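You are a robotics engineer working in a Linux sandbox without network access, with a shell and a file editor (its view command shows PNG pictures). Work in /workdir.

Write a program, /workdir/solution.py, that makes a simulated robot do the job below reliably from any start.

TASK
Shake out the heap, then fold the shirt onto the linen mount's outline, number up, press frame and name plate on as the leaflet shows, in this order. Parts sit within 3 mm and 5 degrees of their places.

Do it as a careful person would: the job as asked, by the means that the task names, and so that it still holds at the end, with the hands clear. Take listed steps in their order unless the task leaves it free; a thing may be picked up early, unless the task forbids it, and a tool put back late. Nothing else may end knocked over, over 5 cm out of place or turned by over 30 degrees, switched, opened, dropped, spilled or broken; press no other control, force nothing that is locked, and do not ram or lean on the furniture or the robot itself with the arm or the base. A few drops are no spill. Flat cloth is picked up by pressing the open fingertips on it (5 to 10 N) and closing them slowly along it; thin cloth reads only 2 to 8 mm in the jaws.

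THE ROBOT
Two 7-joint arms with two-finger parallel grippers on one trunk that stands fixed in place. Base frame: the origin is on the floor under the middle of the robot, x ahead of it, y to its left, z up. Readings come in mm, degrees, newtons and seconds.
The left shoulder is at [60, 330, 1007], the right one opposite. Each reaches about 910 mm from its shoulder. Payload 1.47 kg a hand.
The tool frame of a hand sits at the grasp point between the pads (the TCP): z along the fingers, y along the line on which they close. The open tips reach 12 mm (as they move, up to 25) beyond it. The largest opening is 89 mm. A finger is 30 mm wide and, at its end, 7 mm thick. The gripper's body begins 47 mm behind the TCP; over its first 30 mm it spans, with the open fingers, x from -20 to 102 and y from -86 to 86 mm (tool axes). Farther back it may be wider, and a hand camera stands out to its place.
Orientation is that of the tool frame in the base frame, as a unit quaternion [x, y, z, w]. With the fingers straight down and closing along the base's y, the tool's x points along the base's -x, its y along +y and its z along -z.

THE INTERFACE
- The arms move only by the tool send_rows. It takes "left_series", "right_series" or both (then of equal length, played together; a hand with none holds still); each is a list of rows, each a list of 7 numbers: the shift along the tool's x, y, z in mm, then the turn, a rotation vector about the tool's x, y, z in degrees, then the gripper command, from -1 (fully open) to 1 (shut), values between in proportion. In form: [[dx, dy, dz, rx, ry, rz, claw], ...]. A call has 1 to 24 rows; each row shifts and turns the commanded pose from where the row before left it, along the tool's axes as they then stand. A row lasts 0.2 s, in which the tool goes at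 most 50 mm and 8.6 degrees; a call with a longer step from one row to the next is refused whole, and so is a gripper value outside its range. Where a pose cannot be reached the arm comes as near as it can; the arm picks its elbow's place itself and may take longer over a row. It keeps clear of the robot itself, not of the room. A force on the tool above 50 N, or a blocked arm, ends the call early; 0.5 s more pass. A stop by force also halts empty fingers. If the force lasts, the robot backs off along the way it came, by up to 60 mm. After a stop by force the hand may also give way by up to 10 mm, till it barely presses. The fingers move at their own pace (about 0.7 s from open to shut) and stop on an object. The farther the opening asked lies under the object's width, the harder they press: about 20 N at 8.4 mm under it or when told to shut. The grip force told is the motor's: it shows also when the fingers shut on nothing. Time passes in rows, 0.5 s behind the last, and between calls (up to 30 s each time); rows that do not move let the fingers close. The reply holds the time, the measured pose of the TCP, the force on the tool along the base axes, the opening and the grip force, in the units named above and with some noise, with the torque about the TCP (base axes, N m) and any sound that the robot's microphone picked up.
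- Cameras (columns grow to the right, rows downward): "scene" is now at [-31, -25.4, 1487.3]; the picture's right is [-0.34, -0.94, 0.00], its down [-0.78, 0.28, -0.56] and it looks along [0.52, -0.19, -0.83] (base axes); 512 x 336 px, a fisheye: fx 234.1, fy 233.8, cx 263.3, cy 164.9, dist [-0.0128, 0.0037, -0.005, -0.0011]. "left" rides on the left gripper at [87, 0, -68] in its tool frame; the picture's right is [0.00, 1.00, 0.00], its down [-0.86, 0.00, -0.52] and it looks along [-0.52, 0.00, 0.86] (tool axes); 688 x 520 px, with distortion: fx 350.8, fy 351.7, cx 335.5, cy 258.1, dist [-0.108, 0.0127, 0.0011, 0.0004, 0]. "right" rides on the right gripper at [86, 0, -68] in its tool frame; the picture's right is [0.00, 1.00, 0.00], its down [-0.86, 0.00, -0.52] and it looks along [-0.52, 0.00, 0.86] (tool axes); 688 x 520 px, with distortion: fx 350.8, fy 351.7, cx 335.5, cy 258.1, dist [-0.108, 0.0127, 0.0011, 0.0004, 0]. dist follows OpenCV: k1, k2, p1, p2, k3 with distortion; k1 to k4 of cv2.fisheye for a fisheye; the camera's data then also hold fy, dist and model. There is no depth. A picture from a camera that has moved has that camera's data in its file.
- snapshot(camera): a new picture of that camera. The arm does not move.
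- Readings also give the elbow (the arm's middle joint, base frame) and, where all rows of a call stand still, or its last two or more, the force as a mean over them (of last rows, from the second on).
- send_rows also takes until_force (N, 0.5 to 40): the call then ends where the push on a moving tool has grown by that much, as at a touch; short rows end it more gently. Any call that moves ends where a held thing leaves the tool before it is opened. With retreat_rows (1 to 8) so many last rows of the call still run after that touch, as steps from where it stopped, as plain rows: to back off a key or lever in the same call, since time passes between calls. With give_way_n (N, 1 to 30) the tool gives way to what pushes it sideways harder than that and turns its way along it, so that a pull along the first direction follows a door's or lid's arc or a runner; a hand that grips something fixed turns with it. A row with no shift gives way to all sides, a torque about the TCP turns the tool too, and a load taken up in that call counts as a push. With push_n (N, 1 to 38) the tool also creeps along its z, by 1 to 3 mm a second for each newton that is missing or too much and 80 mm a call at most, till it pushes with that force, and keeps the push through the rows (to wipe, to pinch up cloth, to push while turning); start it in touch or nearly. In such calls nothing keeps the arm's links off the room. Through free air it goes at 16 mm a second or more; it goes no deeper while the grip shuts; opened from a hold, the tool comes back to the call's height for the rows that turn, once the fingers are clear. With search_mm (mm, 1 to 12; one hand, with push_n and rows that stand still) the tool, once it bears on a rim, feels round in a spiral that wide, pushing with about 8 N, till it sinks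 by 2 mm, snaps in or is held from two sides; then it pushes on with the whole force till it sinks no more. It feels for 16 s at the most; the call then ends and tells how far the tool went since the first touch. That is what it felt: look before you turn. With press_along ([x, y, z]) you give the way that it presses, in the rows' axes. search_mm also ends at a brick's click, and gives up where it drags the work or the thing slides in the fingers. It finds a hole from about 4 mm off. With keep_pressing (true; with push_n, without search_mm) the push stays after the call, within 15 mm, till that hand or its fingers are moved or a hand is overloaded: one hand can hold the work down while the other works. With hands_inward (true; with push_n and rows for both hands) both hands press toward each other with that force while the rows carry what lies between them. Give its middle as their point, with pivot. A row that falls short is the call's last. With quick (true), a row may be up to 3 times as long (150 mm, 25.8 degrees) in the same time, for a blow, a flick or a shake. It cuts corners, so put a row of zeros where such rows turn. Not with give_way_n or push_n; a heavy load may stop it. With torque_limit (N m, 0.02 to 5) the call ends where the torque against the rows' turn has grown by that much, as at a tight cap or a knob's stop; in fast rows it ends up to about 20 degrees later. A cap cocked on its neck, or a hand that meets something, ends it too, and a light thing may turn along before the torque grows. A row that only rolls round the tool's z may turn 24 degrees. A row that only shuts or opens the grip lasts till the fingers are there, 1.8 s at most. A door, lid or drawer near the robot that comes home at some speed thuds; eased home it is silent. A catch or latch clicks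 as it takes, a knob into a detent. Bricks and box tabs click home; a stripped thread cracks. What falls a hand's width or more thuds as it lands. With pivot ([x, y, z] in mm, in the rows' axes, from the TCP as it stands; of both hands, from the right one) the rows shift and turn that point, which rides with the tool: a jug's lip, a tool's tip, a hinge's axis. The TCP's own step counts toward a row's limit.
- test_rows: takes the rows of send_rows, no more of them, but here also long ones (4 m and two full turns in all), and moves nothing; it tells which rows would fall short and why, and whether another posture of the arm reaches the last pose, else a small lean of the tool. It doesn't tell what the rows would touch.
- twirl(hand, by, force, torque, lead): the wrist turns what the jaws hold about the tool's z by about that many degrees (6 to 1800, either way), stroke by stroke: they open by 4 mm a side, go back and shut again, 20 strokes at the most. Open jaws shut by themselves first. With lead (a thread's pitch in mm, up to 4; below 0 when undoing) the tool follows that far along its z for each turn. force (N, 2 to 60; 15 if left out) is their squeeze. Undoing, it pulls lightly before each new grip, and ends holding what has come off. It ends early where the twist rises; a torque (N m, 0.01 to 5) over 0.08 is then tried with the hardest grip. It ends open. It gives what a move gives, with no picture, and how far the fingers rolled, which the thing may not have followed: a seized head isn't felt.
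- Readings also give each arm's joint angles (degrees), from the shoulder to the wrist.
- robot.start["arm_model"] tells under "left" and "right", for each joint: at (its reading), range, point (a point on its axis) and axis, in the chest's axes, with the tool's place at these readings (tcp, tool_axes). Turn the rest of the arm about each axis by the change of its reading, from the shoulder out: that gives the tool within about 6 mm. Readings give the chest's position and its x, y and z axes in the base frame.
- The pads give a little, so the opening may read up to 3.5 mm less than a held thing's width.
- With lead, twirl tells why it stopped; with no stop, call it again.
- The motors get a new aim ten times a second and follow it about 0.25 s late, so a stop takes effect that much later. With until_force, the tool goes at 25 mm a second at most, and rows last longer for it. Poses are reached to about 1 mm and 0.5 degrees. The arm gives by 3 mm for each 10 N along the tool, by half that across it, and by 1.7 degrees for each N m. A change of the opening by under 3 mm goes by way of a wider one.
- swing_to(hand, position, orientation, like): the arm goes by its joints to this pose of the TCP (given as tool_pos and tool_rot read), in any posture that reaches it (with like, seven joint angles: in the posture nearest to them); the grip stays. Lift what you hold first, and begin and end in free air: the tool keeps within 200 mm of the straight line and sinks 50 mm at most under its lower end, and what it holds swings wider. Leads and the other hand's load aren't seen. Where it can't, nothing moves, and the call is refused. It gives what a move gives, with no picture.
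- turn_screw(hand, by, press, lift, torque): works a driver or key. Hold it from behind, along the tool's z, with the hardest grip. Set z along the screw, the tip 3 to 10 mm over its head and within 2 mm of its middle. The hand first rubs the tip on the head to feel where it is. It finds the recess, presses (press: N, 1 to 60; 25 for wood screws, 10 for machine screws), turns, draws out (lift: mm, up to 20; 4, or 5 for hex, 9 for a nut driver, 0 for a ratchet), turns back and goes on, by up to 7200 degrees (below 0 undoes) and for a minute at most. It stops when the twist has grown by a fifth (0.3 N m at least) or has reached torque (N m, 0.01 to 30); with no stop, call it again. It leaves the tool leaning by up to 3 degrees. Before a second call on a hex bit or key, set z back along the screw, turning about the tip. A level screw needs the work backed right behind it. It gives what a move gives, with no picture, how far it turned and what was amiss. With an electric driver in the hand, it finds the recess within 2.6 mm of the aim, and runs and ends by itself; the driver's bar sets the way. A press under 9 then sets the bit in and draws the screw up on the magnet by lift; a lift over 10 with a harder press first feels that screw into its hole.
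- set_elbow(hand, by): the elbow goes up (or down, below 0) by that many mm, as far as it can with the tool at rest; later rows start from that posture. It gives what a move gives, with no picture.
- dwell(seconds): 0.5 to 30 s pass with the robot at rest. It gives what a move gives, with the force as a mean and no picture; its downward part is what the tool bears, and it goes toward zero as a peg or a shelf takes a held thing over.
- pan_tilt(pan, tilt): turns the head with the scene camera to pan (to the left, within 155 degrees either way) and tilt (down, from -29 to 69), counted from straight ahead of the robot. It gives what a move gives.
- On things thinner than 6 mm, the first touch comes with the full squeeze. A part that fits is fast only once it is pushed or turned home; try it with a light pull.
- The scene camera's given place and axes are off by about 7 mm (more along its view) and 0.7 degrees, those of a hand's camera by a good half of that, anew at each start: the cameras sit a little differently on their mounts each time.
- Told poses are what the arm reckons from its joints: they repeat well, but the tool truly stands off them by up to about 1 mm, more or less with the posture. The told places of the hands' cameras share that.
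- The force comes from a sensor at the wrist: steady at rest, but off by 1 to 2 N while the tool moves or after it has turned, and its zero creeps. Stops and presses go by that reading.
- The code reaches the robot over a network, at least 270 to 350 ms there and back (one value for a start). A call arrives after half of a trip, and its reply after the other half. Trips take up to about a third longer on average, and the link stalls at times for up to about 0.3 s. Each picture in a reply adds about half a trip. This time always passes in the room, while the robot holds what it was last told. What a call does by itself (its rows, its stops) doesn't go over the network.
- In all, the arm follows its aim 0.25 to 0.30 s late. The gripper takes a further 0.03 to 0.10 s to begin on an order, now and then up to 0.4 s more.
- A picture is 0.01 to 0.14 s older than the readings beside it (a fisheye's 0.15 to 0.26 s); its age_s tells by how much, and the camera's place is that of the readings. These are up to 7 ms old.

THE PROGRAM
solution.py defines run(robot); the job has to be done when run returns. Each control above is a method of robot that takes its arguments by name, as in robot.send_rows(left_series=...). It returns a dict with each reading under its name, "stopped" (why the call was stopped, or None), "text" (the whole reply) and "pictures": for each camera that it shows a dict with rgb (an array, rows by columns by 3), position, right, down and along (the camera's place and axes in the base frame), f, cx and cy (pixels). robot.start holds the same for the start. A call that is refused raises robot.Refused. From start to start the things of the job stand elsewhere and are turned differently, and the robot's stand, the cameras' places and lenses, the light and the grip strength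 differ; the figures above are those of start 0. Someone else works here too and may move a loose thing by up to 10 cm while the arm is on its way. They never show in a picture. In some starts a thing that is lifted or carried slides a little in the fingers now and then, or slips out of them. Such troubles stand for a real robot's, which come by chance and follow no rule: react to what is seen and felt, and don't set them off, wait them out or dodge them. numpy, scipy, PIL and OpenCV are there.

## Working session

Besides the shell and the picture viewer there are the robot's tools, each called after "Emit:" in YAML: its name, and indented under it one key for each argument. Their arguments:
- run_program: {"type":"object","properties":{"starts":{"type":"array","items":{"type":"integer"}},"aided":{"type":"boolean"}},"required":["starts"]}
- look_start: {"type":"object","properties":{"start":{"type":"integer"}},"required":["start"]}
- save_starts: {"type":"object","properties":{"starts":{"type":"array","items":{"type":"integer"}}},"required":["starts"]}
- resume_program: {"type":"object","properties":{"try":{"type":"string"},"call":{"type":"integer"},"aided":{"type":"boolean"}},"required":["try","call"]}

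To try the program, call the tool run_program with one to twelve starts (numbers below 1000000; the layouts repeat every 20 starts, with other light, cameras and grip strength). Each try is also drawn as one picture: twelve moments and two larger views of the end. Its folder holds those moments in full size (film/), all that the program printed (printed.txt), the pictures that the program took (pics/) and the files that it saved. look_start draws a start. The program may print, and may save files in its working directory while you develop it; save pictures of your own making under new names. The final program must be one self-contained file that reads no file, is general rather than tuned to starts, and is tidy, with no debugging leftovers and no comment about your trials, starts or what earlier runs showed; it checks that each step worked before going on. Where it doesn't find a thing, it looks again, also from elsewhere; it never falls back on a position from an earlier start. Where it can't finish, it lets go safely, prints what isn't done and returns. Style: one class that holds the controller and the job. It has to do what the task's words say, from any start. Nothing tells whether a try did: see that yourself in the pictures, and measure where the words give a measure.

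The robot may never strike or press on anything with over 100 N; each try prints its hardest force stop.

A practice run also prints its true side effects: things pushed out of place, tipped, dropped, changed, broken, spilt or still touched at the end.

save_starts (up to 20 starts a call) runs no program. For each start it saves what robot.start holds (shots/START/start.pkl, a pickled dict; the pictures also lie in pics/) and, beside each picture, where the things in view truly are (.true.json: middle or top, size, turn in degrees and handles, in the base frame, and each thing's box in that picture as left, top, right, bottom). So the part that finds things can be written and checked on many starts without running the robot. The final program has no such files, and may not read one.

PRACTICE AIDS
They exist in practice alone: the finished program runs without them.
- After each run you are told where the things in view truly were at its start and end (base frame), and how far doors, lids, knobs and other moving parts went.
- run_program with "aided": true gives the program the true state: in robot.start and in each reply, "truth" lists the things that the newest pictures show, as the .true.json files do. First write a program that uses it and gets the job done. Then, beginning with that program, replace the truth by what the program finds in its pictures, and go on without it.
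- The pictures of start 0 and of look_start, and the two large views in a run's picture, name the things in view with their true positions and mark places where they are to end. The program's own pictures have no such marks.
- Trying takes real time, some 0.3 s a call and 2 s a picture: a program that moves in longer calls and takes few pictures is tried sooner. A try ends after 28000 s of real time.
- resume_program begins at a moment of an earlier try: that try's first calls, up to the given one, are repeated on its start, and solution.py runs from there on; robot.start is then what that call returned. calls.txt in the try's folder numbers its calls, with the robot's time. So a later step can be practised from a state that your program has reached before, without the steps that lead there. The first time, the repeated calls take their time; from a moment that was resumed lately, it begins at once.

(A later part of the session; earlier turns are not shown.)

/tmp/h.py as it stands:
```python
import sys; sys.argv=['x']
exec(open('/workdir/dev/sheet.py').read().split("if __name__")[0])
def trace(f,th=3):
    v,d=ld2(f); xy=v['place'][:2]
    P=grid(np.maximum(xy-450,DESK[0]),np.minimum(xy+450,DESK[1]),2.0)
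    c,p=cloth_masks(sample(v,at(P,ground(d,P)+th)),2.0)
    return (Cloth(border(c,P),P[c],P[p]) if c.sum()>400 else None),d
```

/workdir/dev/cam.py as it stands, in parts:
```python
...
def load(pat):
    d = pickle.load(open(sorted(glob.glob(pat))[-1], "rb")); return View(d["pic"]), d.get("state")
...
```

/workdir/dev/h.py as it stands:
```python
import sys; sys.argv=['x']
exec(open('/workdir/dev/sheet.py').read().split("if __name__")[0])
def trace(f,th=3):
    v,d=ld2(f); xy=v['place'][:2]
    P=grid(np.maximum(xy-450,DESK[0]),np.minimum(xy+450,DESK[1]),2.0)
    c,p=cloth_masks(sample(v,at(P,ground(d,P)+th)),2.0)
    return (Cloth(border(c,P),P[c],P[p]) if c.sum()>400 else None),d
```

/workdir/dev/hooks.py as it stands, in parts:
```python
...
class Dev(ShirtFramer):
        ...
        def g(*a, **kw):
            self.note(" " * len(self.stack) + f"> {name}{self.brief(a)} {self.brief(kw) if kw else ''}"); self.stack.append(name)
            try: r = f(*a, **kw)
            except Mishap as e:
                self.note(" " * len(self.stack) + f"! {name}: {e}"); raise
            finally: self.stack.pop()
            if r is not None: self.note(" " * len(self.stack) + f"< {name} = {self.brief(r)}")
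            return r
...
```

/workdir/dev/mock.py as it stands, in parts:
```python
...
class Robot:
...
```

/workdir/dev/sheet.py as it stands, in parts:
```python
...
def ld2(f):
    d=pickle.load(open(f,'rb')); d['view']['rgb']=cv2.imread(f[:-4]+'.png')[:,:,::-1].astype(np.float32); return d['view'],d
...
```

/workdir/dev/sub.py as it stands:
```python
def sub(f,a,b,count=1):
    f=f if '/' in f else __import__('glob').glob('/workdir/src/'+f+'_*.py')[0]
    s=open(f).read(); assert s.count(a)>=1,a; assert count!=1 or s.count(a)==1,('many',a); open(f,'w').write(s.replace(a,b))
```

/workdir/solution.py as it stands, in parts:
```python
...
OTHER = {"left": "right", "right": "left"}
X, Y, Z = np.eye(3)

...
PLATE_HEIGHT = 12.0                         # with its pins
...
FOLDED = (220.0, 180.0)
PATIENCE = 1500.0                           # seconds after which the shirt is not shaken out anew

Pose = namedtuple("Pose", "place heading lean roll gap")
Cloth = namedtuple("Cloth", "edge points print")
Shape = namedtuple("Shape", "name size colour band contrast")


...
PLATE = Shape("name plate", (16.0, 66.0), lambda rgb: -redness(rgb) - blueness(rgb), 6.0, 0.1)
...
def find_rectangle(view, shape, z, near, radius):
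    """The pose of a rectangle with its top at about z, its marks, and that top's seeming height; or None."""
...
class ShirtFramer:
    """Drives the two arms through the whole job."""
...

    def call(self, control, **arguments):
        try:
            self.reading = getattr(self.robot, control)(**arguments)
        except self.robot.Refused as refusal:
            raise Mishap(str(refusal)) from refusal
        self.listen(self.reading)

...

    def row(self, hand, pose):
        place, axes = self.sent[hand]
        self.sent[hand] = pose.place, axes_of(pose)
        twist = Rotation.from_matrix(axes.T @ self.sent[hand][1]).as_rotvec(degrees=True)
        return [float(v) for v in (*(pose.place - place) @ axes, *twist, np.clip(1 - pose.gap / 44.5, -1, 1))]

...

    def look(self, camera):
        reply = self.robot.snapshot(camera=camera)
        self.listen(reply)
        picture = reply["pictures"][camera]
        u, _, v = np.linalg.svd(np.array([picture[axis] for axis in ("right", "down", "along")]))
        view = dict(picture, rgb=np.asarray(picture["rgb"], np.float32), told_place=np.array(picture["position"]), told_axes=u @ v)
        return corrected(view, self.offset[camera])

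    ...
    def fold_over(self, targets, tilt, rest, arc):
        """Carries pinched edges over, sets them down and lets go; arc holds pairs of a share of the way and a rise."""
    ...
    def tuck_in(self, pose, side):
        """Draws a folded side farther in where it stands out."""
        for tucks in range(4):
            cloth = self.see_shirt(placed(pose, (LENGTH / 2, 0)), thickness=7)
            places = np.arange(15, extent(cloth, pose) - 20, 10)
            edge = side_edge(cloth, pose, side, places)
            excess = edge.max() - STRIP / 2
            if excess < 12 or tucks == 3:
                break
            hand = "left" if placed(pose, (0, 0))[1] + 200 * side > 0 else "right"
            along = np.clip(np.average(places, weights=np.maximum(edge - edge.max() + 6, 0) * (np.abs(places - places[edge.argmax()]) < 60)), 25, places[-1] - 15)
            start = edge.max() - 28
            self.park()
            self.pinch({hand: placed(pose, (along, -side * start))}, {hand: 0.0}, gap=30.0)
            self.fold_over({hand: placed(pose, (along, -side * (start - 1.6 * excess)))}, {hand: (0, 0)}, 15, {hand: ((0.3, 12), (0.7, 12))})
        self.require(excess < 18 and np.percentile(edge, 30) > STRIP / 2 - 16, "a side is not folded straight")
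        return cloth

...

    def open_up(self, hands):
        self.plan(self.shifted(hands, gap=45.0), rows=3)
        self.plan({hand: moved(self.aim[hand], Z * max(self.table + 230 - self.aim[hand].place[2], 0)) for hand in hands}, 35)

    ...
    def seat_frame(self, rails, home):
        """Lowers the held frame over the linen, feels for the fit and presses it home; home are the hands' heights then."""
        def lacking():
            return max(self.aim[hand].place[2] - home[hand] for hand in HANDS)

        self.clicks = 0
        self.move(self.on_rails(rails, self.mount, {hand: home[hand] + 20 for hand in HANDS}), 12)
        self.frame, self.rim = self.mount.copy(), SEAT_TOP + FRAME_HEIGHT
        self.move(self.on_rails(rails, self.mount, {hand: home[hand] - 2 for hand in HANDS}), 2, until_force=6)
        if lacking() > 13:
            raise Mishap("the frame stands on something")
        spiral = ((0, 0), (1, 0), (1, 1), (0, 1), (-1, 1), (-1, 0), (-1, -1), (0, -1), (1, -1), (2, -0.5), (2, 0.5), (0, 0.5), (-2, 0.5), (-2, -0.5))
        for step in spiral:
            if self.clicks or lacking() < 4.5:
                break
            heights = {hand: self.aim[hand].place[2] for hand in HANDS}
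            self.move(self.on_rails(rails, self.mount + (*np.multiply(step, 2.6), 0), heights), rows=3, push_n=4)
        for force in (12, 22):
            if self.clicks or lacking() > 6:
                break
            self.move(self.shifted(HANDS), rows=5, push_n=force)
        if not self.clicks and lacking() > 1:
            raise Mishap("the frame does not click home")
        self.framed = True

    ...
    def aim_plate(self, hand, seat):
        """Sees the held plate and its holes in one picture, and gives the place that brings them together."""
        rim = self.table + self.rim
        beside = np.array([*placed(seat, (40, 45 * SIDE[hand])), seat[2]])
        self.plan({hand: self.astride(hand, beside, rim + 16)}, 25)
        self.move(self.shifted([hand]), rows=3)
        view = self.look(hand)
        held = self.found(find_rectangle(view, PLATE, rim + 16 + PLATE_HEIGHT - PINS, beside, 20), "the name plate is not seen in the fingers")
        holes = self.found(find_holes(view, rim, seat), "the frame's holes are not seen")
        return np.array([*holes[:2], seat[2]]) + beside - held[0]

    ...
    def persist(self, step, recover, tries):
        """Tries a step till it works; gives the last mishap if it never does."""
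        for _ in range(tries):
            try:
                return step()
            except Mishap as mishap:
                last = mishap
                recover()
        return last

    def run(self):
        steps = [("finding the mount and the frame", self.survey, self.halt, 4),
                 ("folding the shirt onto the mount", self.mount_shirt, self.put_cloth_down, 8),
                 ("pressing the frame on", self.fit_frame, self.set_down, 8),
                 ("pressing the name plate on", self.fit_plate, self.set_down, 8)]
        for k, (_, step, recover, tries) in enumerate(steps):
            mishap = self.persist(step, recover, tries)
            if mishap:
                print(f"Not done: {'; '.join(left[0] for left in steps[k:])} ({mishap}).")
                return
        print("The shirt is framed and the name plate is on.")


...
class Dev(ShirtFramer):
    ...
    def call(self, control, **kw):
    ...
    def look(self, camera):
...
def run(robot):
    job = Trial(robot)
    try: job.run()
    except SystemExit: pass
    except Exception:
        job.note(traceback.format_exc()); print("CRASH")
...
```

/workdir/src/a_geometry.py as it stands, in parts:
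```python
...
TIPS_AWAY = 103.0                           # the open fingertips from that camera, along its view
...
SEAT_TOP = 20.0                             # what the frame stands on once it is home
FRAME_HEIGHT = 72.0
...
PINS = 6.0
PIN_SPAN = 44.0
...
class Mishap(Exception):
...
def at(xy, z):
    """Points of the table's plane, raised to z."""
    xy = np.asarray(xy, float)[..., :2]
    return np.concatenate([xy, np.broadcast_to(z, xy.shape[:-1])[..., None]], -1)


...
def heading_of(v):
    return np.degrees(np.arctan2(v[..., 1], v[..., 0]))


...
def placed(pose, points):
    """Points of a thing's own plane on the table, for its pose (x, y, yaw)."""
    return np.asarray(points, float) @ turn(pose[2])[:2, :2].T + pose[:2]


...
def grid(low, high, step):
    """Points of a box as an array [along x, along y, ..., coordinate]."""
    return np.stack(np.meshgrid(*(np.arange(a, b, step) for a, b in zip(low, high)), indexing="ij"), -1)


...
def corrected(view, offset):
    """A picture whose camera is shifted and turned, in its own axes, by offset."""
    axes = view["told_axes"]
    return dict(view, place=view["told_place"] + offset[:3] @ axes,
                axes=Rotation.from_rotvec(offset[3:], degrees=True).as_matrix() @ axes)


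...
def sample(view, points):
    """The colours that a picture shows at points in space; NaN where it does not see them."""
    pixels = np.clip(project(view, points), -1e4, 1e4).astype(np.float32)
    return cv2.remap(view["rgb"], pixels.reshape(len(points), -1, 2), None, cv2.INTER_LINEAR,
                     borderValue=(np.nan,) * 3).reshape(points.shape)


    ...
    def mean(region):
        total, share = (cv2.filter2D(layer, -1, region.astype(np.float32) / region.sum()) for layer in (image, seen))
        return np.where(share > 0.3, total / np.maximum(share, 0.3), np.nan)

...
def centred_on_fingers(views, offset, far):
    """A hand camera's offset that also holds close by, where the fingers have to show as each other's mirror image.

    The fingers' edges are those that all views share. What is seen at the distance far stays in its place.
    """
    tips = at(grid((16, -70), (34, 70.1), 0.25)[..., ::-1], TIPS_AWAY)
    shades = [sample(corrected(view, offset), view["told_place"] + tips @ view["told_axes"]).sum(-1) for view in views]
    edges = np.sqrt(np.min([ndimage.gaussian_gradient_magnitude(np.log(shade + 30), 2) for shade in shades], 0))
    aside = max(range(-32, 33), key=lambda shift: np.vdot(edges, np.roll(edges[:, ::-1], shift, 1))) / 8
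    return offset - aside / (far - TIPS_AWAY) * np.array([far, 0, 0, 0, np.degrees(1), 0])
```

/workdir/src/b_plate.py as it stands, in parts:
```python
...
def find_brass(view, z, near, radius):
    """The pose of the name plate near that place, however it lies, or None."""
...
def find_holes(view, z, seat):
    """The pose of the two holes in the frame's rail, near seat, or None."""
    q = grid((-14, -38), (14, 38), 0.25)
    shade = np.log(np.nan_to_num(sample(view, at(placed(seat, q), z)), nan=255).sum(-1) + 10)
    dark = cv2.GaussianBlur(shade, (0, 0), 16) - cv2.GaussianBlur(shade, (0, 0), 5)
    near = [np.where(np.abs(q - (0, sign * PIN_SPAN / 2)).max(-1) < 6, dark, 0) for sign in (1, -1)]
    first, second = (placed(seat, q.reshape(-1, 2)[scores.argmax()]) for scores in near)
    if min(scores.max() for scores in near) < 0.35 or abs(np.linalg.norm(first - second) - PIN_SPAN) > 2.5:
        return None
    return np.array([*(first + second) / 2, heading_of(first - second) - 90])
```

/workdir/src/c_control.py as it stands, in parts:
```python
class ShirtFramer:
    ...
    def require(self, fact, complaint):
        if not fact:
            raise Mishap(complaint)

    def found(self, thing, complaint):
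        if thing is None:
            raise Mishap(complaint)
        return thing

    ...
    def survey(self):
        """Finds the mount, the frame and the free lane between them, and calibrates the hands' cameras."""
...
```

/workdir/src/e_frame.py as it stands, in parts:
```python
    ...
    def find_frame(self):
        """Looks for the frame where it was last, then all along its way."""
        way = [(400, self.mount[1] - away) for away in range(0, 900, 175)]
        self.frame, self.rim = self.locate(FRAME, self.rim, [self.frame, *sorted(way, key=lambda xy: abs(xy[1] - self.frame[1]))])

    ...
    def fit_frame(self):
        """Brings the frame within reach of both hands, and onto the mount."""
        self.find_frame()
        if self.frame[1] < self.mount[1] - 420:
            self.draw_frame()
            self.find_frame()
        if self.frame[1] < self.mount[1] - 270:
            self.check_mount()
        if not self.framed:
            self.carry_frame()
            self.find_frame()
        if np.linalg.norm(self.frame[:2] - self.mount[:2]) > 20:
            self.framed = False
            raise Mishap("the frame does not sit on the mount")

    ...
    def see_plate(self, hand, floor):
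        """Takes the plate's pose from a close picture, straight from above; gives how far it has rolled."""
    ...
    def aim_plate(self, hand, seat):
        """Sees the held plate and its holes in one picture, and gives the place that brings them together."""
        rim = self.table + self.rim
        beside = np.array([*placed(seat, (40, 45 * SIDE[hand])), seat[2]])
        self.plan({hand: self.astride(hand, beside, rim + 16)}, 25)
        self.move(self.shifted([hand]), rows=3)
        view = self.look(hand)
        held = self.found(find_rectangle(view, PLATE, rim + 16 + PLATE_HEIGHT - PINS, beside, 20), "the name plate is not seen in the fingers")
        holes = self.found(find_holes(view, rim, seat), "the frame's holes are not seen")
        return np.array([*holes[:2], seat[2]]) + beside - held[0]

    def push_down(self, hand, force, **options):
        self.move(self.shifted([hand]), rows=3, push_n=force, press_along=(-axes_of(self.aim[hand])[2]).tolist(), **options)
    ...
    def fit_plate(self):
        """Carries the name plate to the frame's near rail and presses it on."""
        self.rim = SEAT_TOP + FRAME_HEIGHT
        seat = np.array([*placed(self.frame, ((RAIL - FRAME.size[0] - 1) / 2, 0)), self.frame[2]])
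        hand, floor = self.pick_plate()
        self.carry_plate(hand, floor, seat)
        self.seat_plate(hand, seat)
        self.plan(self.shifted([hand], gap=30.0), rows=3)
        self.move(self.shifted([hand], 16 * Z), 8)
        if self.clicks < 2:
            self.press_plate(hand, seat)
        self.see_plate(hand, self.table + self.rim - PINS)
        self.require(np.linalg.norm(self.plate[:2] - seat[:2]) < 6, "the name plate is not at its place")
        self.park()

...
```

```bash
cd /workdir && cat > /tmp/fk3.py <<'E'
import glob,pickle,re,numpy as np
exec(open('/workdir/dev/h.py').read())
res={}
for d in sorted(glob.glob('/workdir/runs/01[3-8]_start*')):
    for h in 'lr':
        fs=sorted(glob.glob(d+f'/p*_calibrate_{h}.pkl'))[-3:]
        if len(fs)<3: continue
        offset=pickle.load(open(sorted(glob.glob(d+'/p*.pkl'))[-1],'rb'))['offset']['left' if h=='l' else 'right']
        views=[ld2(f)[0] for f in fs]
        for reg,(lo,hi) in {'a':((10,-70),(34,70.1)),'b':((16,-70),(34,70.1))}.items():
            tips = at(grid(lo,hi, 0.25)[..., ::-1], TIPS_AWAY)
            shades = [sample(corrected(view, offset), view["told_place"] + tips @ view["told_axes"]).sum(-1) for view in views]
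            G=[ndimage.gaussian_gradient_magnitude(np.log(shade + 30), 2) for shade in shades]
            for nm,fn in {'min':np.min,'med':np.median,'geo':lambda g,a:np.prod(g,a)**(1/3)}.items():
                e=np.sqrt(fn(G,0)); e-=e.mean()
                sh=np.arange(-48,49); m=np.array([np.vdot(e,np.roll(e[:,::-1],s,1)) for s in sh])/np.vdot(e,e)
                k=m.argmax(); res.setdefault((h,reg,nm),[]).append((sh[k]/8,m[k]-np.max(np.where(abs(sh-sh[k])>14,m,-1))))
for k,v in res.items():
    v=np.array(v); print(k,v[:,0].std().round(2),np.abs(v[:,0]).max(),np.percentile(v[:,1],(0,5,25,50)).round(2))
E
python3 /tmp/fk3.py
```

```text
('l', 'a', 'min') 1.0 3.0 [0.01 0.03 0.13 0.22]
('l', 'a', 'med') 0.91 2.75 [0.16 0.23 0.33 0.39]
('l', 'a', 'geo') 0.93 2.75 [0.16 0.2  0.27 0.34]
('l', 'b', 'min') 1.05 3.0 [0.   0.03 0.13 0.25]
('l', 'b', 'med') 0.91 2.75 [0.2  0.27 0.37 0.44]
('l', 'b', 'geo') 0.93 2.75 [0.19 0.25 0.32 0.39]
('r', 'a', 'min') 0.97 2.75 [0.11 0.3  0.44 0.51]
('r', 'a', 'med') 0.9 2.25 [0.19 0.29 0.4  0.48]
('r', 'a', 'geo') 0.92 2.375 [0.22 0.33 0.44 0.52]
('r', 'b', 'min') 0.96 2.75 [0.13 0.33 0.46 0.54]
('r', 'b', 'med') 0.9 2.25 [0.2  0.34 0.47 0.57]
('r', 'b', 'geo') 0.92 2.375 [0.25 0.37 0.49 0.59]
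```

```bash
cd /workdir && python3 - <<'E'
exec(open('/workdir/dev/sub.py').read())
sub('a','edges = np.sqrt(np.min([','edges = np.sqrt(np.median([')
E
cat > /tmp/ho.py <<'E'
import glob,pickle,re,numpy as np
exec(open('/workdir/dev/h.py').read()); exec(open('/workdir/src/b_plate.py').read())
def find_holes2(view, z, seat):
    q = grid((-12, -12), (12, 12), 0.25)
    def darkness(along):
        shade = np.log(np.nan_to_num(sample(view, at(placed(seat, q + (0, along)), z)), nan=255).sum(-1) + 10)
        return shade
    q = grid((-18, -42), (18, 42), 0.25)
    shade = np.log(np.nan_to_num(sample(view, at(placed(seat, q), z)), nan=255).sum(-1) + 10)
    dark = ndimage.gaussian_filter1d(shade, 20, axis=1) - shade
    dark = cv2.GaussianBlur(dark, (0, 0), 5)
    near = [np.where(np.abs(q - (0, sign * PIN_SPAN / 2)).max(-1) < 10, dark, 0) for sign in (1, -1)]
    first, second = (placed(seat, q.reshape(-1, 2)[scores.argmax()]) for scores in near)
    S.append(min(scores.max() for scores in near))
    if min(scores.max() for scores in near) < 0.25 or abs(np.linalg.norm(first - second) - PIN_SPAN) > 2.5:
        return None
    return np.array([*(first + second) / 2, heading_of(first - second) - 90])
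n=0;bad={};S=[];N=[]
for f in sorted(glob.glob('/workdir/runs/01[3-8]_start*/p*_aim_plate_*.pkl')):
    v,d=ld2(f); t=[t for t in d['truth'] if t['name']=='glazed box frame'][0]
    fr=np.array([*t['centre'][:2],t['yaw']+90.]); seat=np.array([*placed(fr,(-137,0)),fr[2]])
    ref=find_holes(v,832,seat)
    if ref is None: print('noref',f); continue
    n+=1
    for o in [(0,0),(5,0),(-5,0),(0,5),(0,-5),(8,0),(-8,0),(7,7),(-7,-7)]:
        for k,fn in enumerate((find_holes,find_holes2)):
            r=fn(v,832,ref+(*o,0))
            e=np.inf if r is None else np.linalg.norm(r[:2]-ref[:2])
            if e>0.6: bad.setdefault((k,o),[]).append(round(e,1))
    S0=S[:]; 
    for o in [(30,0),(-22,0),(0,-22)]:
        r=find_holes2(v,832,ref+(*o,0)); N.append(r is not None)
    S[:]=S0
print(n,np.percentile(S,(0,5,50)),sum(N)); [print(k,len(v),v[:6]) for k,v in bad.items()]
E
python3 /tmp/ho.py
```

```text
34 [0.95669019 1.03363439 1.11049521] 0
(0, (8, 0)) 34 [np.float64(2.3), np.float64(2.2), np.float64(2.2), np.float64(2.3), np.float64(2.3), np.float64(2.3)]
(0, (-8, 0)) 34 [np.float64(2.3), np.float64(2.3), np.float64(2.2), np.float64(2.3), np.float64(2.3), np.float64(2.3)]
(0, (7, 7)) 34 [np.float64(1.8), np.float64(1.8), np.float64(1.8), np.float64(1.8), np.float64(1.8), np.float64(1.8)]
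(0, (-7, -7)) 34 [np.float64(1.8), np.float64(1.8), np.float64(1.8), np.float64(1.8), np.float64(1.8), np.float64(1.8)]
```

```bash
cd /workdir && python3 - <<'E'
exec(open('/workdir/dev/sub.py').read())
sub('src/b_plate.py','''    q = grid((-14, -38), (14, 38), 0.25)
''','''    q = grid((-18, -42), (18, 42), 0.25)
''')
sub('src/b_plate.py','''    dark = cv2.GaussianBlur(shade, (0, 0), 16) - cv2.GaussianBlur(shade, (0, 0), 5)
''','''    dark = cv2.GaussianBlur(ndimage.gaussian_filter1d(shade, 20, axis=1) - shade, (0, 0), 5)
''')
sub('src/b_plate.py','.max(-1) < 6, dark','.max(-1) < 10, dark')
sub('src/b_plate.py','in near) < 0.35 or','in near) < 0.4 or')
sub('e','''        holes = self.found(find_holes(view, rim, seat), "the frame's holes are not seen")
        return np.array([*holes[:2], seat[2]]) + beside - held[0]
''','''        holes = self.found(find_holes(view, rim, seat), "the frame's holes are not seen")
        self.plate = np.array([*holes[:2], seat[2]])
        return self.plate + beside - held[0]
''')
sub('e','''        self.rim = SEAT_TOP + FRAME_HEIGHT
        seat = np.array(''','''        self.find_frame()
        self.rim = SEAT_TOP + FRAME_HEIGHT
        seat = np.array(''')
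sub('e','''        self.see_plate(hand, self.table + self.rim - PINS)
        self.require(np.linalg.norm(self.plate[:2] - seat[:2]) < 6, "the name plate is not at its place")
''','''        holes = self.plate
        self.see_plate(hand, self.table + self.rim - PINS)
        self.require(np.linalg.norm(self.plate[:2] - holes[:2]) < 5, "the name plate is not at its place")
''')
E
cat > /tmp/ho2.py <<'E'
import glob,pickle,re,numpy as np
exec(open('/workdir/dev/h.py').read()); exec(open('/workdir/src/b_plate.py').read())
for d in sorted(glob.glob('/workdir/runs/01[3-8]_start*')):
    A=sorted(glob.glob(d+'/p*_aim_plate_*.pkl'))
    for f in A:
        k=int(f.split('/')[-1][1:4])
        nxt=[g for g in sorted(glob.glob(d+'/p*.pkl')) if int(g.split('/')[-1][1:4])>k][:1]
        if not nxt or 'see_plate' not in nxt[0]: continue
        v,dd=ld2(f); t=[t for t in dd['truth'] if t['name']=='glazed box frame'][0]
        fr=np.array([*t['centre'][:2],t['yaw']+90.]); seat=np.array([*placed(fr,(-137,0)),fr[2]])
        holes=find_holes(v,832,seat); v2,d2=ld2(nxt[0])
        p=find_brass(v2,836,holes,20); t=[t for t in d2['truth'] if t['name']=='name plate'][0]
        print(d[-12:],None if p is None else np.round(p[:2]-holes[:2],1),t['centre'],t['tilt'])
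E
python3 /tmp/ho2.py
```

```text
/017_start84 [0.6 0. ] [243.0, 250.0, 832.0] 0
/017_start86 [ 0.2 -0.3] [243.0, 149.0, 832.0] 0
/017_start88 [0.2 0.2] [243.0, 249.0, 832.0] 0
/017_start89 [ 0.5 -0.4] [243.0, 250.0, 832.0] 0
/017_start90 [ 0.5 -0.7] [243.0, 249.0, 832.0] 0
/017_start91 [ 1.3 -0.5] [242.0, 252.0, 832.0] 0
/017_start92 [-0.1  0.2] [244.0, 250.0, 832.0] 0
/017_start94 [0. 1.] [244.0, 157.0, 832.0] 0
/017_start95 [-0.2  0.3] [243.0, 249.0, 832.0] 0
018_start100 [ 1.  -0.2] [243.0, 249.0, 832.0] 0
018_start101 [ 0.3 -0.7] [242.0, 248.0, 832.0] 0
018_start102 [ 0.5 -0.3] [244.0, 249.0, 832.0] 0
018_start103 [0.3 0.5] [243.0, 248.0, 832.0] 0
018_start105 [0.2 0.4] [244.0, 158.0, 832.0] 0
018_start107 [-0.3 -0. ] [242.0, 149.0, 832.0] 0
018_start113 [ 0.7 -0.7] [243.0, 149.0, 832.0] 0
/018_start96 [0.1 0.1] [242.0, 349.0, 832.0] 0
/018_start97 [1.  0.2] [244.0, 258.0, 832.0] 0
/018_start99 [ 0.  -0.2] [242.0, 148.0, 832.0] 0
```

```bash
cd /workdir && python3 - <<'E'
exec(open('/workdir/dev/sub.py').read())
sub('e','holes[:2]) < 5,','holes[:2]) < 4,')
sub('a','PATIENCE = 1500.0','PATIENCE = 1800.0')
sub('e','''            except Mishap as mishap:
                last = mishap''','''            except (Mishap, ValueError, IndexError, cv2.error) as mishap:     # the latter from a picture that makes no sense
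                last = mishap''')
E
cat > dev/final.sh <<'E'
#!/bin/sh
cd /workdir; { cat src/[a-y]_*.py; printf '\n\ndef run(robot):\n    ShirtFramer(robot).run()\n'; } > solution.py; python3 -m py_compile solution.py && wc -l solution.py
E
chmod +x dev/final.sh; dev/final.sh; python3 - <<'E'
import ast,re
s=open('/workdir/solution.py').read(); t=ast.parse(s)
for n in ast.walk(t):
    if isinstance(n,ast.FunctionDef):
        c=len(re.findall(r'\b'+n.name+r'\b',s))
        if not ast.get_docstring(n): print('nodoc',n.name,n.end_lineno-n.lineno+1,end='; ')
        if c<2: print('UNUSED',n.name)
for n in t.body:
    if isinstance(n,ast.Assign):
        for x in ast.walk(n.targets[0]):
            if isinstance(x,ast.Name) and len(re.findall(r'\b'+x.id+r'\b',s))<2: print('UNUSED',x.id)
print(); print(sorted(((len(l),i+1) for i,l in enumerate(s.split('\n'))),reverse=True)[:25])
E
python3 -m pyflakes solution.py 2>&1 | head; cat dev/mock.py | head -80
```

```text
1425 solution.py
nodoc axes_of 2; nodoc between 2; nodoc moved 2; nodoc unit 2; nodoc heading_of 2; nodoc toward 2; nodoc wrapped 2; nodoc redness 2; nodoc blueness 2; nodoc disc 2; nodoc run 2; nodoc mean 3; nodoc errors 2; nodoc errors 3; nodoc __init__ 15; UNUSED __init__
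nodoc require 3; nodoc found 4; nodoc call 7; nodoc measured 2; nodoc holds 2; nodoc row 5; nodoc move 3; nodoc shifted 2; nodoc tips 2; nodoc look 5; nodoc span 2; nodoc shake 4; nodoc open_up 3; nodoc feel_down 2; nodoc push_down 2; nodoc run 11; nodoc spot 2; nodoc lacking 2; nodoc sunk 2; UNUSED X

[(162, 999), (149, 1163), (143, 1335), (141, 1003), (134, 1367), (134, 589), (133, 1015), (133, 960), (132, 1056), (132, 554), (131, 630), (130, 1309), (130, 1115), (130, 1089), (130, 828), (130, 791), (129, 1039), (128, 1044), (128, 576), (127, 1079), (126, 1110), (126, 843), (126, 726), (125, 1406), (125, 1073)]
python3.13: No module named pyflakes
"""Crude stand-in for the robot: catches coding and sign errors. usage: mock.py start [init]"""
import sys, os, json, pickle, time, numpy as np, cv2
from scipy.spatial.transform import Rotation as Rot
from scipy.sparse import csr_matrix
from scipy.sparse.csgraph import dijkstra
sys.path.insert(0, '/workdir'); sys.path.insert(0, '/workdir/dev')
import solution as S
from kin import Kin
H = S.HANDS
POLY = np.array([(0,-152),(255,-152),(245,-205),(325,-240),(385,-160),(405,-70),(392,0),(405,70),(385,160),(325,240),(245,205),(255,152),(0,152)], np.float32)
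class Sheet:
    def __init__(s, pose):
        from scipy.spatial import Delaunay
        pts = [a + (b - a) * t for a, b in zip(POLY, np.roll(POLY, -1, 0)) for t in np.arange(0, 1, 1 / max(1, round(np.linalg.norm(b - a) / 24)))]
        pts += [(u, v) for i, u in enumerate(np.arange(20, 400, 21)) for v in np.arange(-240 + 12 * (i % 2), 241, 24) if cv2.pointPolygonTest(POLY, (float(u), float(v)), True) > 12]
        s.uv = np.array(pts, float); T = Delaunay(s.uv).simplices
        s.T = np.array([t for t in T if cv2.pointPolygonTest(POLY, tuple(map(float, s.uv[t].mean(0))), True) > 1])
        E = {tuple(sorted((t[i], t[(i + 1) % 3]))) for t in s.T for i in range(3)}; s.E = np.array(list(E))
        s.L = np.linalg.norm(s.uv[s.E[:, 0]] - s.uv[s.E[:, 1]], axis=1); n = len(s.uv)
        s.D = np.linalg.norm(s.uv[:, None] - s.uv[None], axis=2)
        B = np.argwhere(np.triu((s.D > 35) & (s.D < 50))); s.E = np.vstack([s.E, B]); s.w = np.r_[np.ones(len(s.L)), np.full(len(B), 0.012)]
        s.L = s.D[s.E[:, 0], s.E[:, 1]]; m = len(s.E)
        s.A = csr_matrix((np.r_[np.ones(m), -np.ones(m)], (np.r_[s.E[:, 0], s.E[:, 1]], np.r_[np.arange(m), np.arange(m)])), (n, m))
        s.p = S.at(S.placed(np.array(pose), s.uv), 742.); s.v = np.zeros_like(s.p); s.held = {}; s.awake = 0; s.face = 1; s.layer = np.zeros(n)
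        s.marks = [np.linalg.norm(s.uv - q, axis=1).argmin() for q in ((0,-152),(0,152),(325,-240),(325,240),(392,0))]
    def step(s, tips, ground, dt=0.01):
        old = s.p.copy(); s.v *= 0.95; s.v[:, 2] -= 9810 * dt; s.p = s.p + s.v * dt; g = np.minimum(ground(old[:, :2]) + 2, old[:, 2] + 1)
        for it in range(10):
            d = s.p[s.E[:, 1]] - s.p[s.E[:, 0]]; l = np.linalg.norm(d, axis=1) + 1e-9
            s.p += 0.28 * (s.A @ (d * (s.w * (1 - s.L / l))[:, None]))
            for h, (idx, off) in s.held.items():
                for i, o in zip(idx, off):
                    if i == idx[0]:
                        r = s.p - tips[h]; l = np.linalg.norm(r, axis=1) + 1e-9; s.p -= r * (np.maximum(l - s.D[i] - 10, 0) / l)[:, None]
                s.p[idx] = tips[h] + off
            on = s.p[:, 2] < g; s.p[on, 2] = g[on]
        slip = s.p[on, :2] - old[on, :2]; l = np.linalg.norm(slip, axis=1, keepdims=True) + 1e-9
        s.p[on, :2] -= slip * np.minimum(1, 0.9 / l)
        s.v = (s.p - old) / dt; up = s.p[:, 2] > g + 8; s.clock = getattr(s, 'clock', 0) + dt; s.layer[up] = s.clock
class Robot:
    class Refused(Exception): pass
    def __init__(s, sid, init):
        s.start = pickle.load(open(f'/workdir/shots/{sid%20}/start.pkl', 'rb')); T = {t['name']: t for t in json.load(open(f'/workdir/shots/{sid%20}/pics/000_scene.true.json'))['things']}
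        s.mount = np.array([*T['linen mount']['centre'][:2], 0.]); f = T['glazed box frame']; s.frame = np.array([*f['centre'][:2], f['yaw'] + 90])
        s.pose = {h: (np.array(s.start[h + '_tool_pos']), Rot.from_quat(s.start[h + '_tool_rot']).as_matrix()) for h in H}; s.gap = dict.fromkeys(H, 89.); s.t = 0
        s.scene = pickle.load(open('/workdir/runs/005_start0/p004_start_s.pkl', 'rb'))['pic']; s.kin = {h: Kin(s.start, h) for h in H}; s.q = {h: np.array([10, -20, 0, 110, 0, 90, 95.]) for h in H}
        y = s.mount[1] - 350; s.cloth = c = Sheet({'flat': (690, y, 180), 'up': (300, y, 0), 'down': (300, y, 0), 'heap': (250, y, 10)}[init])
        if init in ('flat', 'down'): c.face = -1
        if init == 'heap':
            c.p[:, 2] += 200; c.held = {'left': ([150], np.zeros((1, 3)))}
            for k in range(300): c.step({'left': np.array([400, y, 1200 - 1.4 * k])}, s.ground)
            c.held = {}
            for k in range(50): c.step({}, s.ground)
    def ground(s, xy):
        return 740 + np.where(S.beyond(s.frame, S.FRAME.size, xy) < 0, 83, 18 * (S.beyond(s.mount, S.PAD.size, xy) < 0) + 9 * (S.beyond(s.mount, S.MOUNT.size, xy) < 0))
    def tips(s): return {h: p + 24.5 * R[:, 2] for h, (p, R) in s.pose.items()}
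    def truth(s):
        m = s.cloth.p[s.cloth.marks].round().tolist(); return [dict(name='blue team shirt', own_corners=m[:4], neck=m[4])]
    def reply(s, stopped=None, text=''):
        r = dict(stopped=stopped, text='clock: 0' + text, clock=round(s.t, 1), truth=s.truth())
        for h in H:
            r.update({h + '_tool_pos': s.pose[h][0].tolist(), h + '_tool_rot': Rot.from_matrix(s.pose[h][1]).as_quat().tolist(), h + '_force': [0, 0, 0], h + '_finger_force': 20 * (s.gap[h] < 1), h + '_ft_torque': [0, 0, 0],
                      h + '_finger_gap': 5. if h in s.cloth.held else s.gap[h], h + '_joint angles': s.q[h].tolist(), h + '_elbow': [0, 0, 0]})
        return r
    def swing_to(s, hand, position, orientation, like=None):
        s.pose[hand] = np.array(position), Rot.from_quat(orientation).as_matrix(); return s.reply()
    def pan_tilt(s, pan, tilt): return s.reply()
    def dwell(s, seconds): return s.reply()
    def settle(s, before, n=20):
        c = s.cloth; after = s.tips(); s.t += n * 0.01
        if c.held: c.awake = 6
        if c.awake:
            c.awake -= 1
            for k in range(n): c.step({h: before[h] + (after[h] - before[h]) * (k + 1) / n for h in H}, s.ground)
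    def send_rows(s, left_series=None, right_series=None, quick=False, until_force=None, push_n=None, **kw):
        ser = {h: v for h, v in (('left', left_series), ('right', right_series)) if v}; json.dumps([ser, kw]); text = ''; c = s.cloth
        A = np.array(list(ser.values())); k = 3 if quick else 1
        assert A.shape[1] <= 24 and np.linalg.norm(A[..., :3], axis=-1).max() <= 50 * k and np.linalg.norm(A[..., 3:6], axis=-1).max() <= 8.6 * k and not (quick and push_n), A
        if push_n:
            for h in ser:
```

```bash
cd /workdir && python3 - <<'E'
exec(open('/workdir/dev/sub.py').read())
sub('a','X, Y, Z = np.eye(3)','Y, Z = np.eye(3)[1:]')
sub('d','''            along = np.clip(np.average(places, weights=np.maximum(edge - edge.max() + 6, 0) * (np.abs(places - places[edge.argmax()]) < 60)), 25, places[-1] - 15)
''','''            bulge = np.maximum(edge - edge.max() + 6, 0) * (np.abs(places - places[edge.argmax()]) < 60)
            along = np.clip(np.average(places, weights=bulge), 25, places[-1] - 15)
''')
sub('d','''            self.fold_over({hand: placed(pose, (along, -side * (start - 1.6 * excess)))}, {hand: (0, 0)}, 15, {hand: ((0.3, 12), (0.7, 12))})
''','''            end = placed(pose, (along, -side * (start - 1.6 * excess)))
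            self.fold_over({hand: end}, {hand: (0, 0)}, 15, {hand: ((0.3, 12), (0.7, 12))})
''')
sub('e','''        spiral = ((0, 0), (1, 0), (1, 1), (0, 1), (-1, 1), (-1, 0), (-1, -1), (0, -1), (1, -1), (2, -0.5), (2, 0.5), (0, 0.5), (-2, 0.5), (-2, -0.5))
''','''        spiral = ((0, 0), (1, 0), (1, 1), (0, 1), (-1, 1), (-1, 0), (-1, -1), (0, -1), (1, -1),
                  (2, -0.5), (2, 0.5), (0, 0.5), (-2, 0.5), (-2, -0.5))
''')
sub('e','''        held = self.found(find_rectangle(view, PLATE, rim + 16 + PLATE_HEIGHT - PINS, beside, 20), "the name plate is not seen in the fingers")
''','''        top = rim + 16 + PLATE_HEIGHT - PINS
        held = self.found(find_rectangle(view, PLATE, top, beside, 20), "the name plate is not seen in the fingers")
''')
sub('c','''    def call(self, control, **arguments):
''','''    def call(self, control, **arguments):
        """Works one of the robot's controls, and keeps its readings and the count of clicks."""
''')
sub('c','''    def row(self, hand, pose):
''','''    def row(self, hand, pose):
        """The row that leads from the pose last sent to this one."""
''')
sub('c','''    def look(self, camera):
''','''    def look(self, camera):
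        """A new picture, with its camera's place and axes as calibrated."""
''')
sub('e','''    def open_up(self, hands):
''','''    def open_up(self, hands):
        """Queues opening the fingers and lifting them clear."""
''')
sub('e','''    def run(self):
''','''    def run(self):
        """Does the job step by step, and tells what is left if a step fails for good."""
''')
sub('a','''Pose = namedtuple("Pose", "place heading lean roll gap")
Cloth = namedtuple("Cloth", "edge points print")
Shape = namedtuple("Shape", "name size colour band contrast")
''','''Pose = namedtuple("Pose", "place heading lean roll gap")        # of a hand, see fingers_down
Cloth = namedtuple("Cloth", "edge points print")                # as points on the table
Shape = namedtuple("Shape", "name size colour band contrast")   # a rectangle with a band of some colour along its edge
''')
E
dev/final.sh && cp solution.py old/final019.py && cp -r src old/src019 && sed -n 80,140p dev/mock.py; cat /tmp/pl.py | head -50
```

```text
1434 solution.py
            for h in ser:
                p, R = s.pose[h]; t = s.tips()[h]; s.pose[h] = p + R[:, 2] * (t[2] - s.ground(t[:2]) - 3) / -R[2, 2], R
        stopped = None
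        for i in range(A.shape[1]):
            before = s.tips()
            for h, rows in ser.items():
                p, R = s.pose[h]; r = np.array(rows[i]); s.pose[h] = p, R = p + R @ r[:3], R @ Rot.from_rotvec(r[3:6], degrees=True).as_matrix(); gap = (1 - r[6]) * 44.5; t = s.tips()[h]
                if gap < 1 and s.gap[h] >= 1:
                    d = np.linalg.norm(c.p - t, axis=1); idx = np.argsort(d)[:(d < 24).sum()]
                    if len(idx): c.held[h] = (idx, (c.p[idx] - t) * 0.6)
                if gap > 10: c.held.pop(h, None)
                s.gap[h] = gap
                s.q[h], e, a = s.kin[h].ik(p, R, s.q[h], iters=19, rest=np.array([10, -20, 0, 110, 0, 90, 0.]))
                if e > 4 or a > 2: text += f'\nWARN {h} row {i} ik {e:.0f} {a:.0f}'
                span = np.linalg.norm(p - 250 * R[:, 2] - S.SHOULDER[h])
                if not 225 < span < 722: text += f'\nWARN {h} row {i} span {span:.0f}'
                body = np.vstack([p + S.BODY @ R.T, t]); 
                if (body[:, 2] < s.ground(body[:, :2]) - 1).any(): text += f'\nWARN {h} row {i} hits'
            chains = [np.array([p + R @ q for q in ((0, 0, -60), (60, 0, -75), (0, 45, -65), (0, -45, -65), (0, 0, -150), (0, 0, -250))]) for p, R in s.pose.values()]
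            d = np.linalg.norm(chains[0][:, None] - chains[1][None], axis=2).min()
            if d < 100: text += f'\nWARN row {i} hands {d:.0f}'
            s.settle(before)
            if until_force:
                t = s.tips()
                if len(c.held) == 2 and np.linalg.norm(t['left'] - t['right']) > c.D[c.held['left'][0][0], c.held['right'][0][0]] + 10 or any(t[h][2] < s.ground(t[h][:2]) + 1 for h in ser):
                    stopped = 'the force on the tool changed by as much as was asked'; break
        for k in range(4): s.settle(s.tips())
        if 'WARN' in text: print(round(s.t), text.replace('\n', '|')[:200])
        return s.reply(stopped, text)
    def snapshot(s, camera):
        if camera == 'scene': pic = dict(s.scene)
        else:
            p, R = s.pose[camera]; pic = dict(s.start['pictures'][camera], position=p + R @ S.CAMERA, right=R[:, 1], down=R @ [-0.857, 0, -0.515], along=R @ [-0.515, 0, 0.857])
        v = dict(pic, place=np.array(pic['position']), axes=np.array([pic['right'], pic['down'], pic['along']])); im = np.zeros_like(pic['rgb']); im[:] = (120, 140, 120)
        def fill(P, col):
            if ((P - v['place']) @ v['axes'][2] > 30).all():
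                q = S.project(v, P)
                if np.ptp(q, axis=0).max() < 900: cv2.fillPoly(im, [np.clip(q * 16, -1e6, 1e6).astype(np.int32)], col, cv2.LINE_AA, 4)
        def rect(pose, size, z, col):
            C = np.array([(1, 1), (1, -1), (-1, -1), (-1, 1)]) * size / 2
            fill(S.at(S.placed(pose, [a + (b - a) * t for a, b in zip(C, np.roll(C, -1, 0)) for t in np.arange(0, 1, .1)]), z), col)
        rect(s.mount, S.PAD.size, 758., (200, 150, 95)); rect(s.mount, S.MOUNT.size, 767., (190, 170, 135)); rect(s.mount, np.add((226,186), 1), 767., (120, 105, 85)); rect(s.mount, np.add((226,186), -3), 767., (190, 170, 135))
        for z in np.linspace(751, 823, 12): rect(s.frame, S.FRAME.size, z, (52, 42, 44))
        rect(s.frame, np.add(S.FRAME.size, -50), 812., (150, 115, 75))
        c = s.cloth; P = c.p[c.T]; mid = P.mean(1); n = np.cross(P[:, 1] - P[:, 0], P[:, 2] - P[:, 0]); n /= np.linalg.norm(n, axis=1, keepdims=True) + 1e-9; uv = c.uv[c.T].mean(1)
        front = ((v['place'] - mid) * n).sum(1) * c.face > 0; low = mid[:, 2] < s.ground(mid[:, :2]) + 8
        for k in np.argsort(np.where(low, c.layer[c.T].mean(1) - 1e5, -np.linalg.norm(mid - v['place'], axis=1))):
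            white = front[k] and 260 < uv[k, 0] < 330 and abs(uv[k, 1]) < 25
            fill(P[k], (220, 220, 220) if white else tuple(np.array((70, 95, 145.)) * (0.75 + 0.2 * abs(n[k, 2]) + 0.12 * front[k])))
        s.t += 0.4
        return dict(text='', pictures={camera: dict(pic, rgb=im)}, truth=s.truth(), clock=s.t)
if __name__ == '__main__':
    sid = int(sys.argv[1]); d = f'/tmp/mock/m_start{sid}'; os.system(f'rm -rf {d}; mkdir -p {d}'); os.chdir(d)
    S.run(Robot(sid, sys.argv[2]))
import sys, os
sys.path.insert(0,'/workdir/dev'); sys.path.insert(0,'/workdir')
import numpy as np, mock, solution as S
os.makedirs('/tmp/mock/m_start999',exist_ok=True); os.chdir('/tmp/mock/m_start999')
for sid, rolls, cramped in ((0,[0,0],False),(1,[90,38,0,0],False),(2,[180,-90,-38,0,0],True),(5,[0,0,0],True)):
    r = mock.Robot(sid,'flat'); r.cloth.p[:,0]+=2000
    j = S.Trial(r); j.mount=r.mount.copy(); j.frame=r.mount.copy(); f=r.frame
    j.plate=np.array([*S.placed(f,(-173,0)),f[2]]); j.lane=-100; j.cramped=cramped
    r.frame=r.mount.copy()
    it=iter(rolls)
    S.find_brass=lambda view,z,near,radius: np.array([*near[:2],j.plate[2]])
    S.plate_roll=lambda *a: next(it)
    S.find_rectangle=lambda view,shape,z,near,rad:(np.array(near)+(1,0.5,0.3),None,z)
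    S.find_holes=lambda view,z,seat: seat+(0.3,0.2,0)
    def holds(hand, least=1.2): return least < (66 if abs(j.aim[hand].lean+30)>1 else 16)
    j.holds=holds
    sr=r.send_rows
    def send(**kw):
        out=sr(**kw)
        if kw.get('until_force'): out['stopped']='as much as was asked'
        if kw.get('search_mm'): out['text']+='\nheard: snap'
        return out
    r.send_rows=send
    print(sid, j.persist(j.fit_plate, j.set_down, 1))
    print("PAT"); j.frame=r.frame=f; j.persist(lambda: j.pat_in(S.placed(j.mount, np.array([[125,0],[124,10],[0,105],[-125,30],[50,-110.]]))), j.set_down,1); j.park()
```

```bash
cd /workdir && sed 's/S.Trial(r)/S.ShirtFramer(r)/' /tmp/pl.py > /tmp/pl2.py && timeout 250 python3 /tmp/pl2.py 2>&1 | cut -c1-160 | tail -20; timeout 300 python3 dev/mock.py 0 flat 2>&1 | cut -c1-160 | tail
```

```text
0 operands could not be broadcast together with shapes (2,) (3,) 
PAT
Traceback (most recent call last):
  File "/tmp/pl2.py", line 25, in <module>
    print("PAT"); j.frame=r.frame=f; j.persist(lambda: j.pat_in(S.placed(j.mount, np.array([[125,0],[124,10],[0,105],[-125,30],[50,-110.]]))), j.set_down,1); j.
                                     ~~~~~~~~~^^^^^^^^^^^^^^^^^^^^^^^^^^^^^^^^^^^^^^^^^^^^^^^^^^^^^^^^^^^^^^^^^^^^^^^^^^^^^^^^^^^^^^^^^^^^^^^^^^^^^^^^^^^^^^
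  File "/workdir/solution.py", line 1413, in persist
    return step()
  File "/tmp/pl2.py", line 25, in <lambda>
    print("PAT"); j.frame=r.frame=f; j.persist(lambda: j.pat_in(S.placed(j.mount, np.array([[125,0],[124,10],[0,105],[-125,30],[50,-110.]]))), j.set_down,1); j.
                                                       ~~~~~~~~^^^^^^^^^^^^^^^^^^^^^^^^^^^^^^^^^^^^^^^^^^^^^^^^^^^^^^^^^^^^^^^^^^^^^^^^^^^^^^
TypeError: ShirtFramer.pat_in() missing 1 required positional argument: 'depth'
```

```bash
cd /workdir && sed -i 's/np.array(near)+(1,0.5,0.3)/np.array([*near,0][:3])+(1,0.5,0.3)/; /"PAT"/d' /tmp/pl2.py && cat >> /tmp/pl2.py <<'E'
import importlib; importlib.reload(S)
r = mock.Robot(3,'flat'); j=S.ShirtFramer(r); j.survey(); print(j.mount,j.frame,j.offset)
E
timeout 450 python3 -u /tmp/pl2.py 2>&1 | cut -c1-200 | tail -20
```

```text
34 |WARN right row 0 ik 136 40|WARN right row 1 ik 136 40|WARN right row 2 ik 136 40|WARN right row 3 ik 136 40|WARN right row 4 ik 136 40|WARN right row 5 ik 132 40|WARN right row 6 ik 127 40|WARN ri
35 |WARN right row 0 ik 94 96|WARN right row 1 ik 89 96
108 |WARN right row 0 ik 42 94|WARN right row 1 ik 2 50
1 None
50 |WARN right row 8 hits|WARN right row 9 hits|WARN right row 10 hits|WARN right row 11 hits|WARN right row 12 hits|WARN right row 13 hits|WARN right row 14 hits
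54 |WARN right row 0 hits|WARN right row 1 hits|WARN right row 2 hits|WARN right row 3 hits|WARN right row 4 hits|WARN right row 5 hits|WARN right row 6 hits
77 |WARN right row 13 hits
80 |WARN right row 0 hits|WARN right row 1 hits|WARN right row 2 hits|WARN right row 3 hits|WARN right row 4 hits
128 |WARN right row 0 ik 42 94|WARN right row 1 ik 2 50
2 None
4 |WARN right row 0 ik 0 21|WARN right row 1 ik 0 21
6 |WARN right row 0 ik 0 19|WARN right row 1 ik 0 10
9 |WARN right row 0 ik 27 72
27 |WARN right row 13 hits
31 |WARN right row 0 hits|WARN right row 1 hits|WARN right row 2 hits|WARN right row 3 hits|WARN right row 4 hits
78 |WARN right row 0 ik 44 18|WARN right row 1 ik 56 12
5 None
[ 3.80014750e+02  2.48981648e+02 -1.09081249e-04] [ 411.00850307 -469.96157314    5.00115751] {'left': array([ 3.44421341, -0.57823137,  0.81183227,  0.04546812,  0.48925882,
        0.00925954]), 'right': array([-5.12531754e+00, -2.47893232e-01,  5.44865028e-01,  1.13156011e-02,
       -7.58234202e-01,  3.56579736e-03]), 'scene': array([0., 0., 0., 0., 0., 0.])}
```

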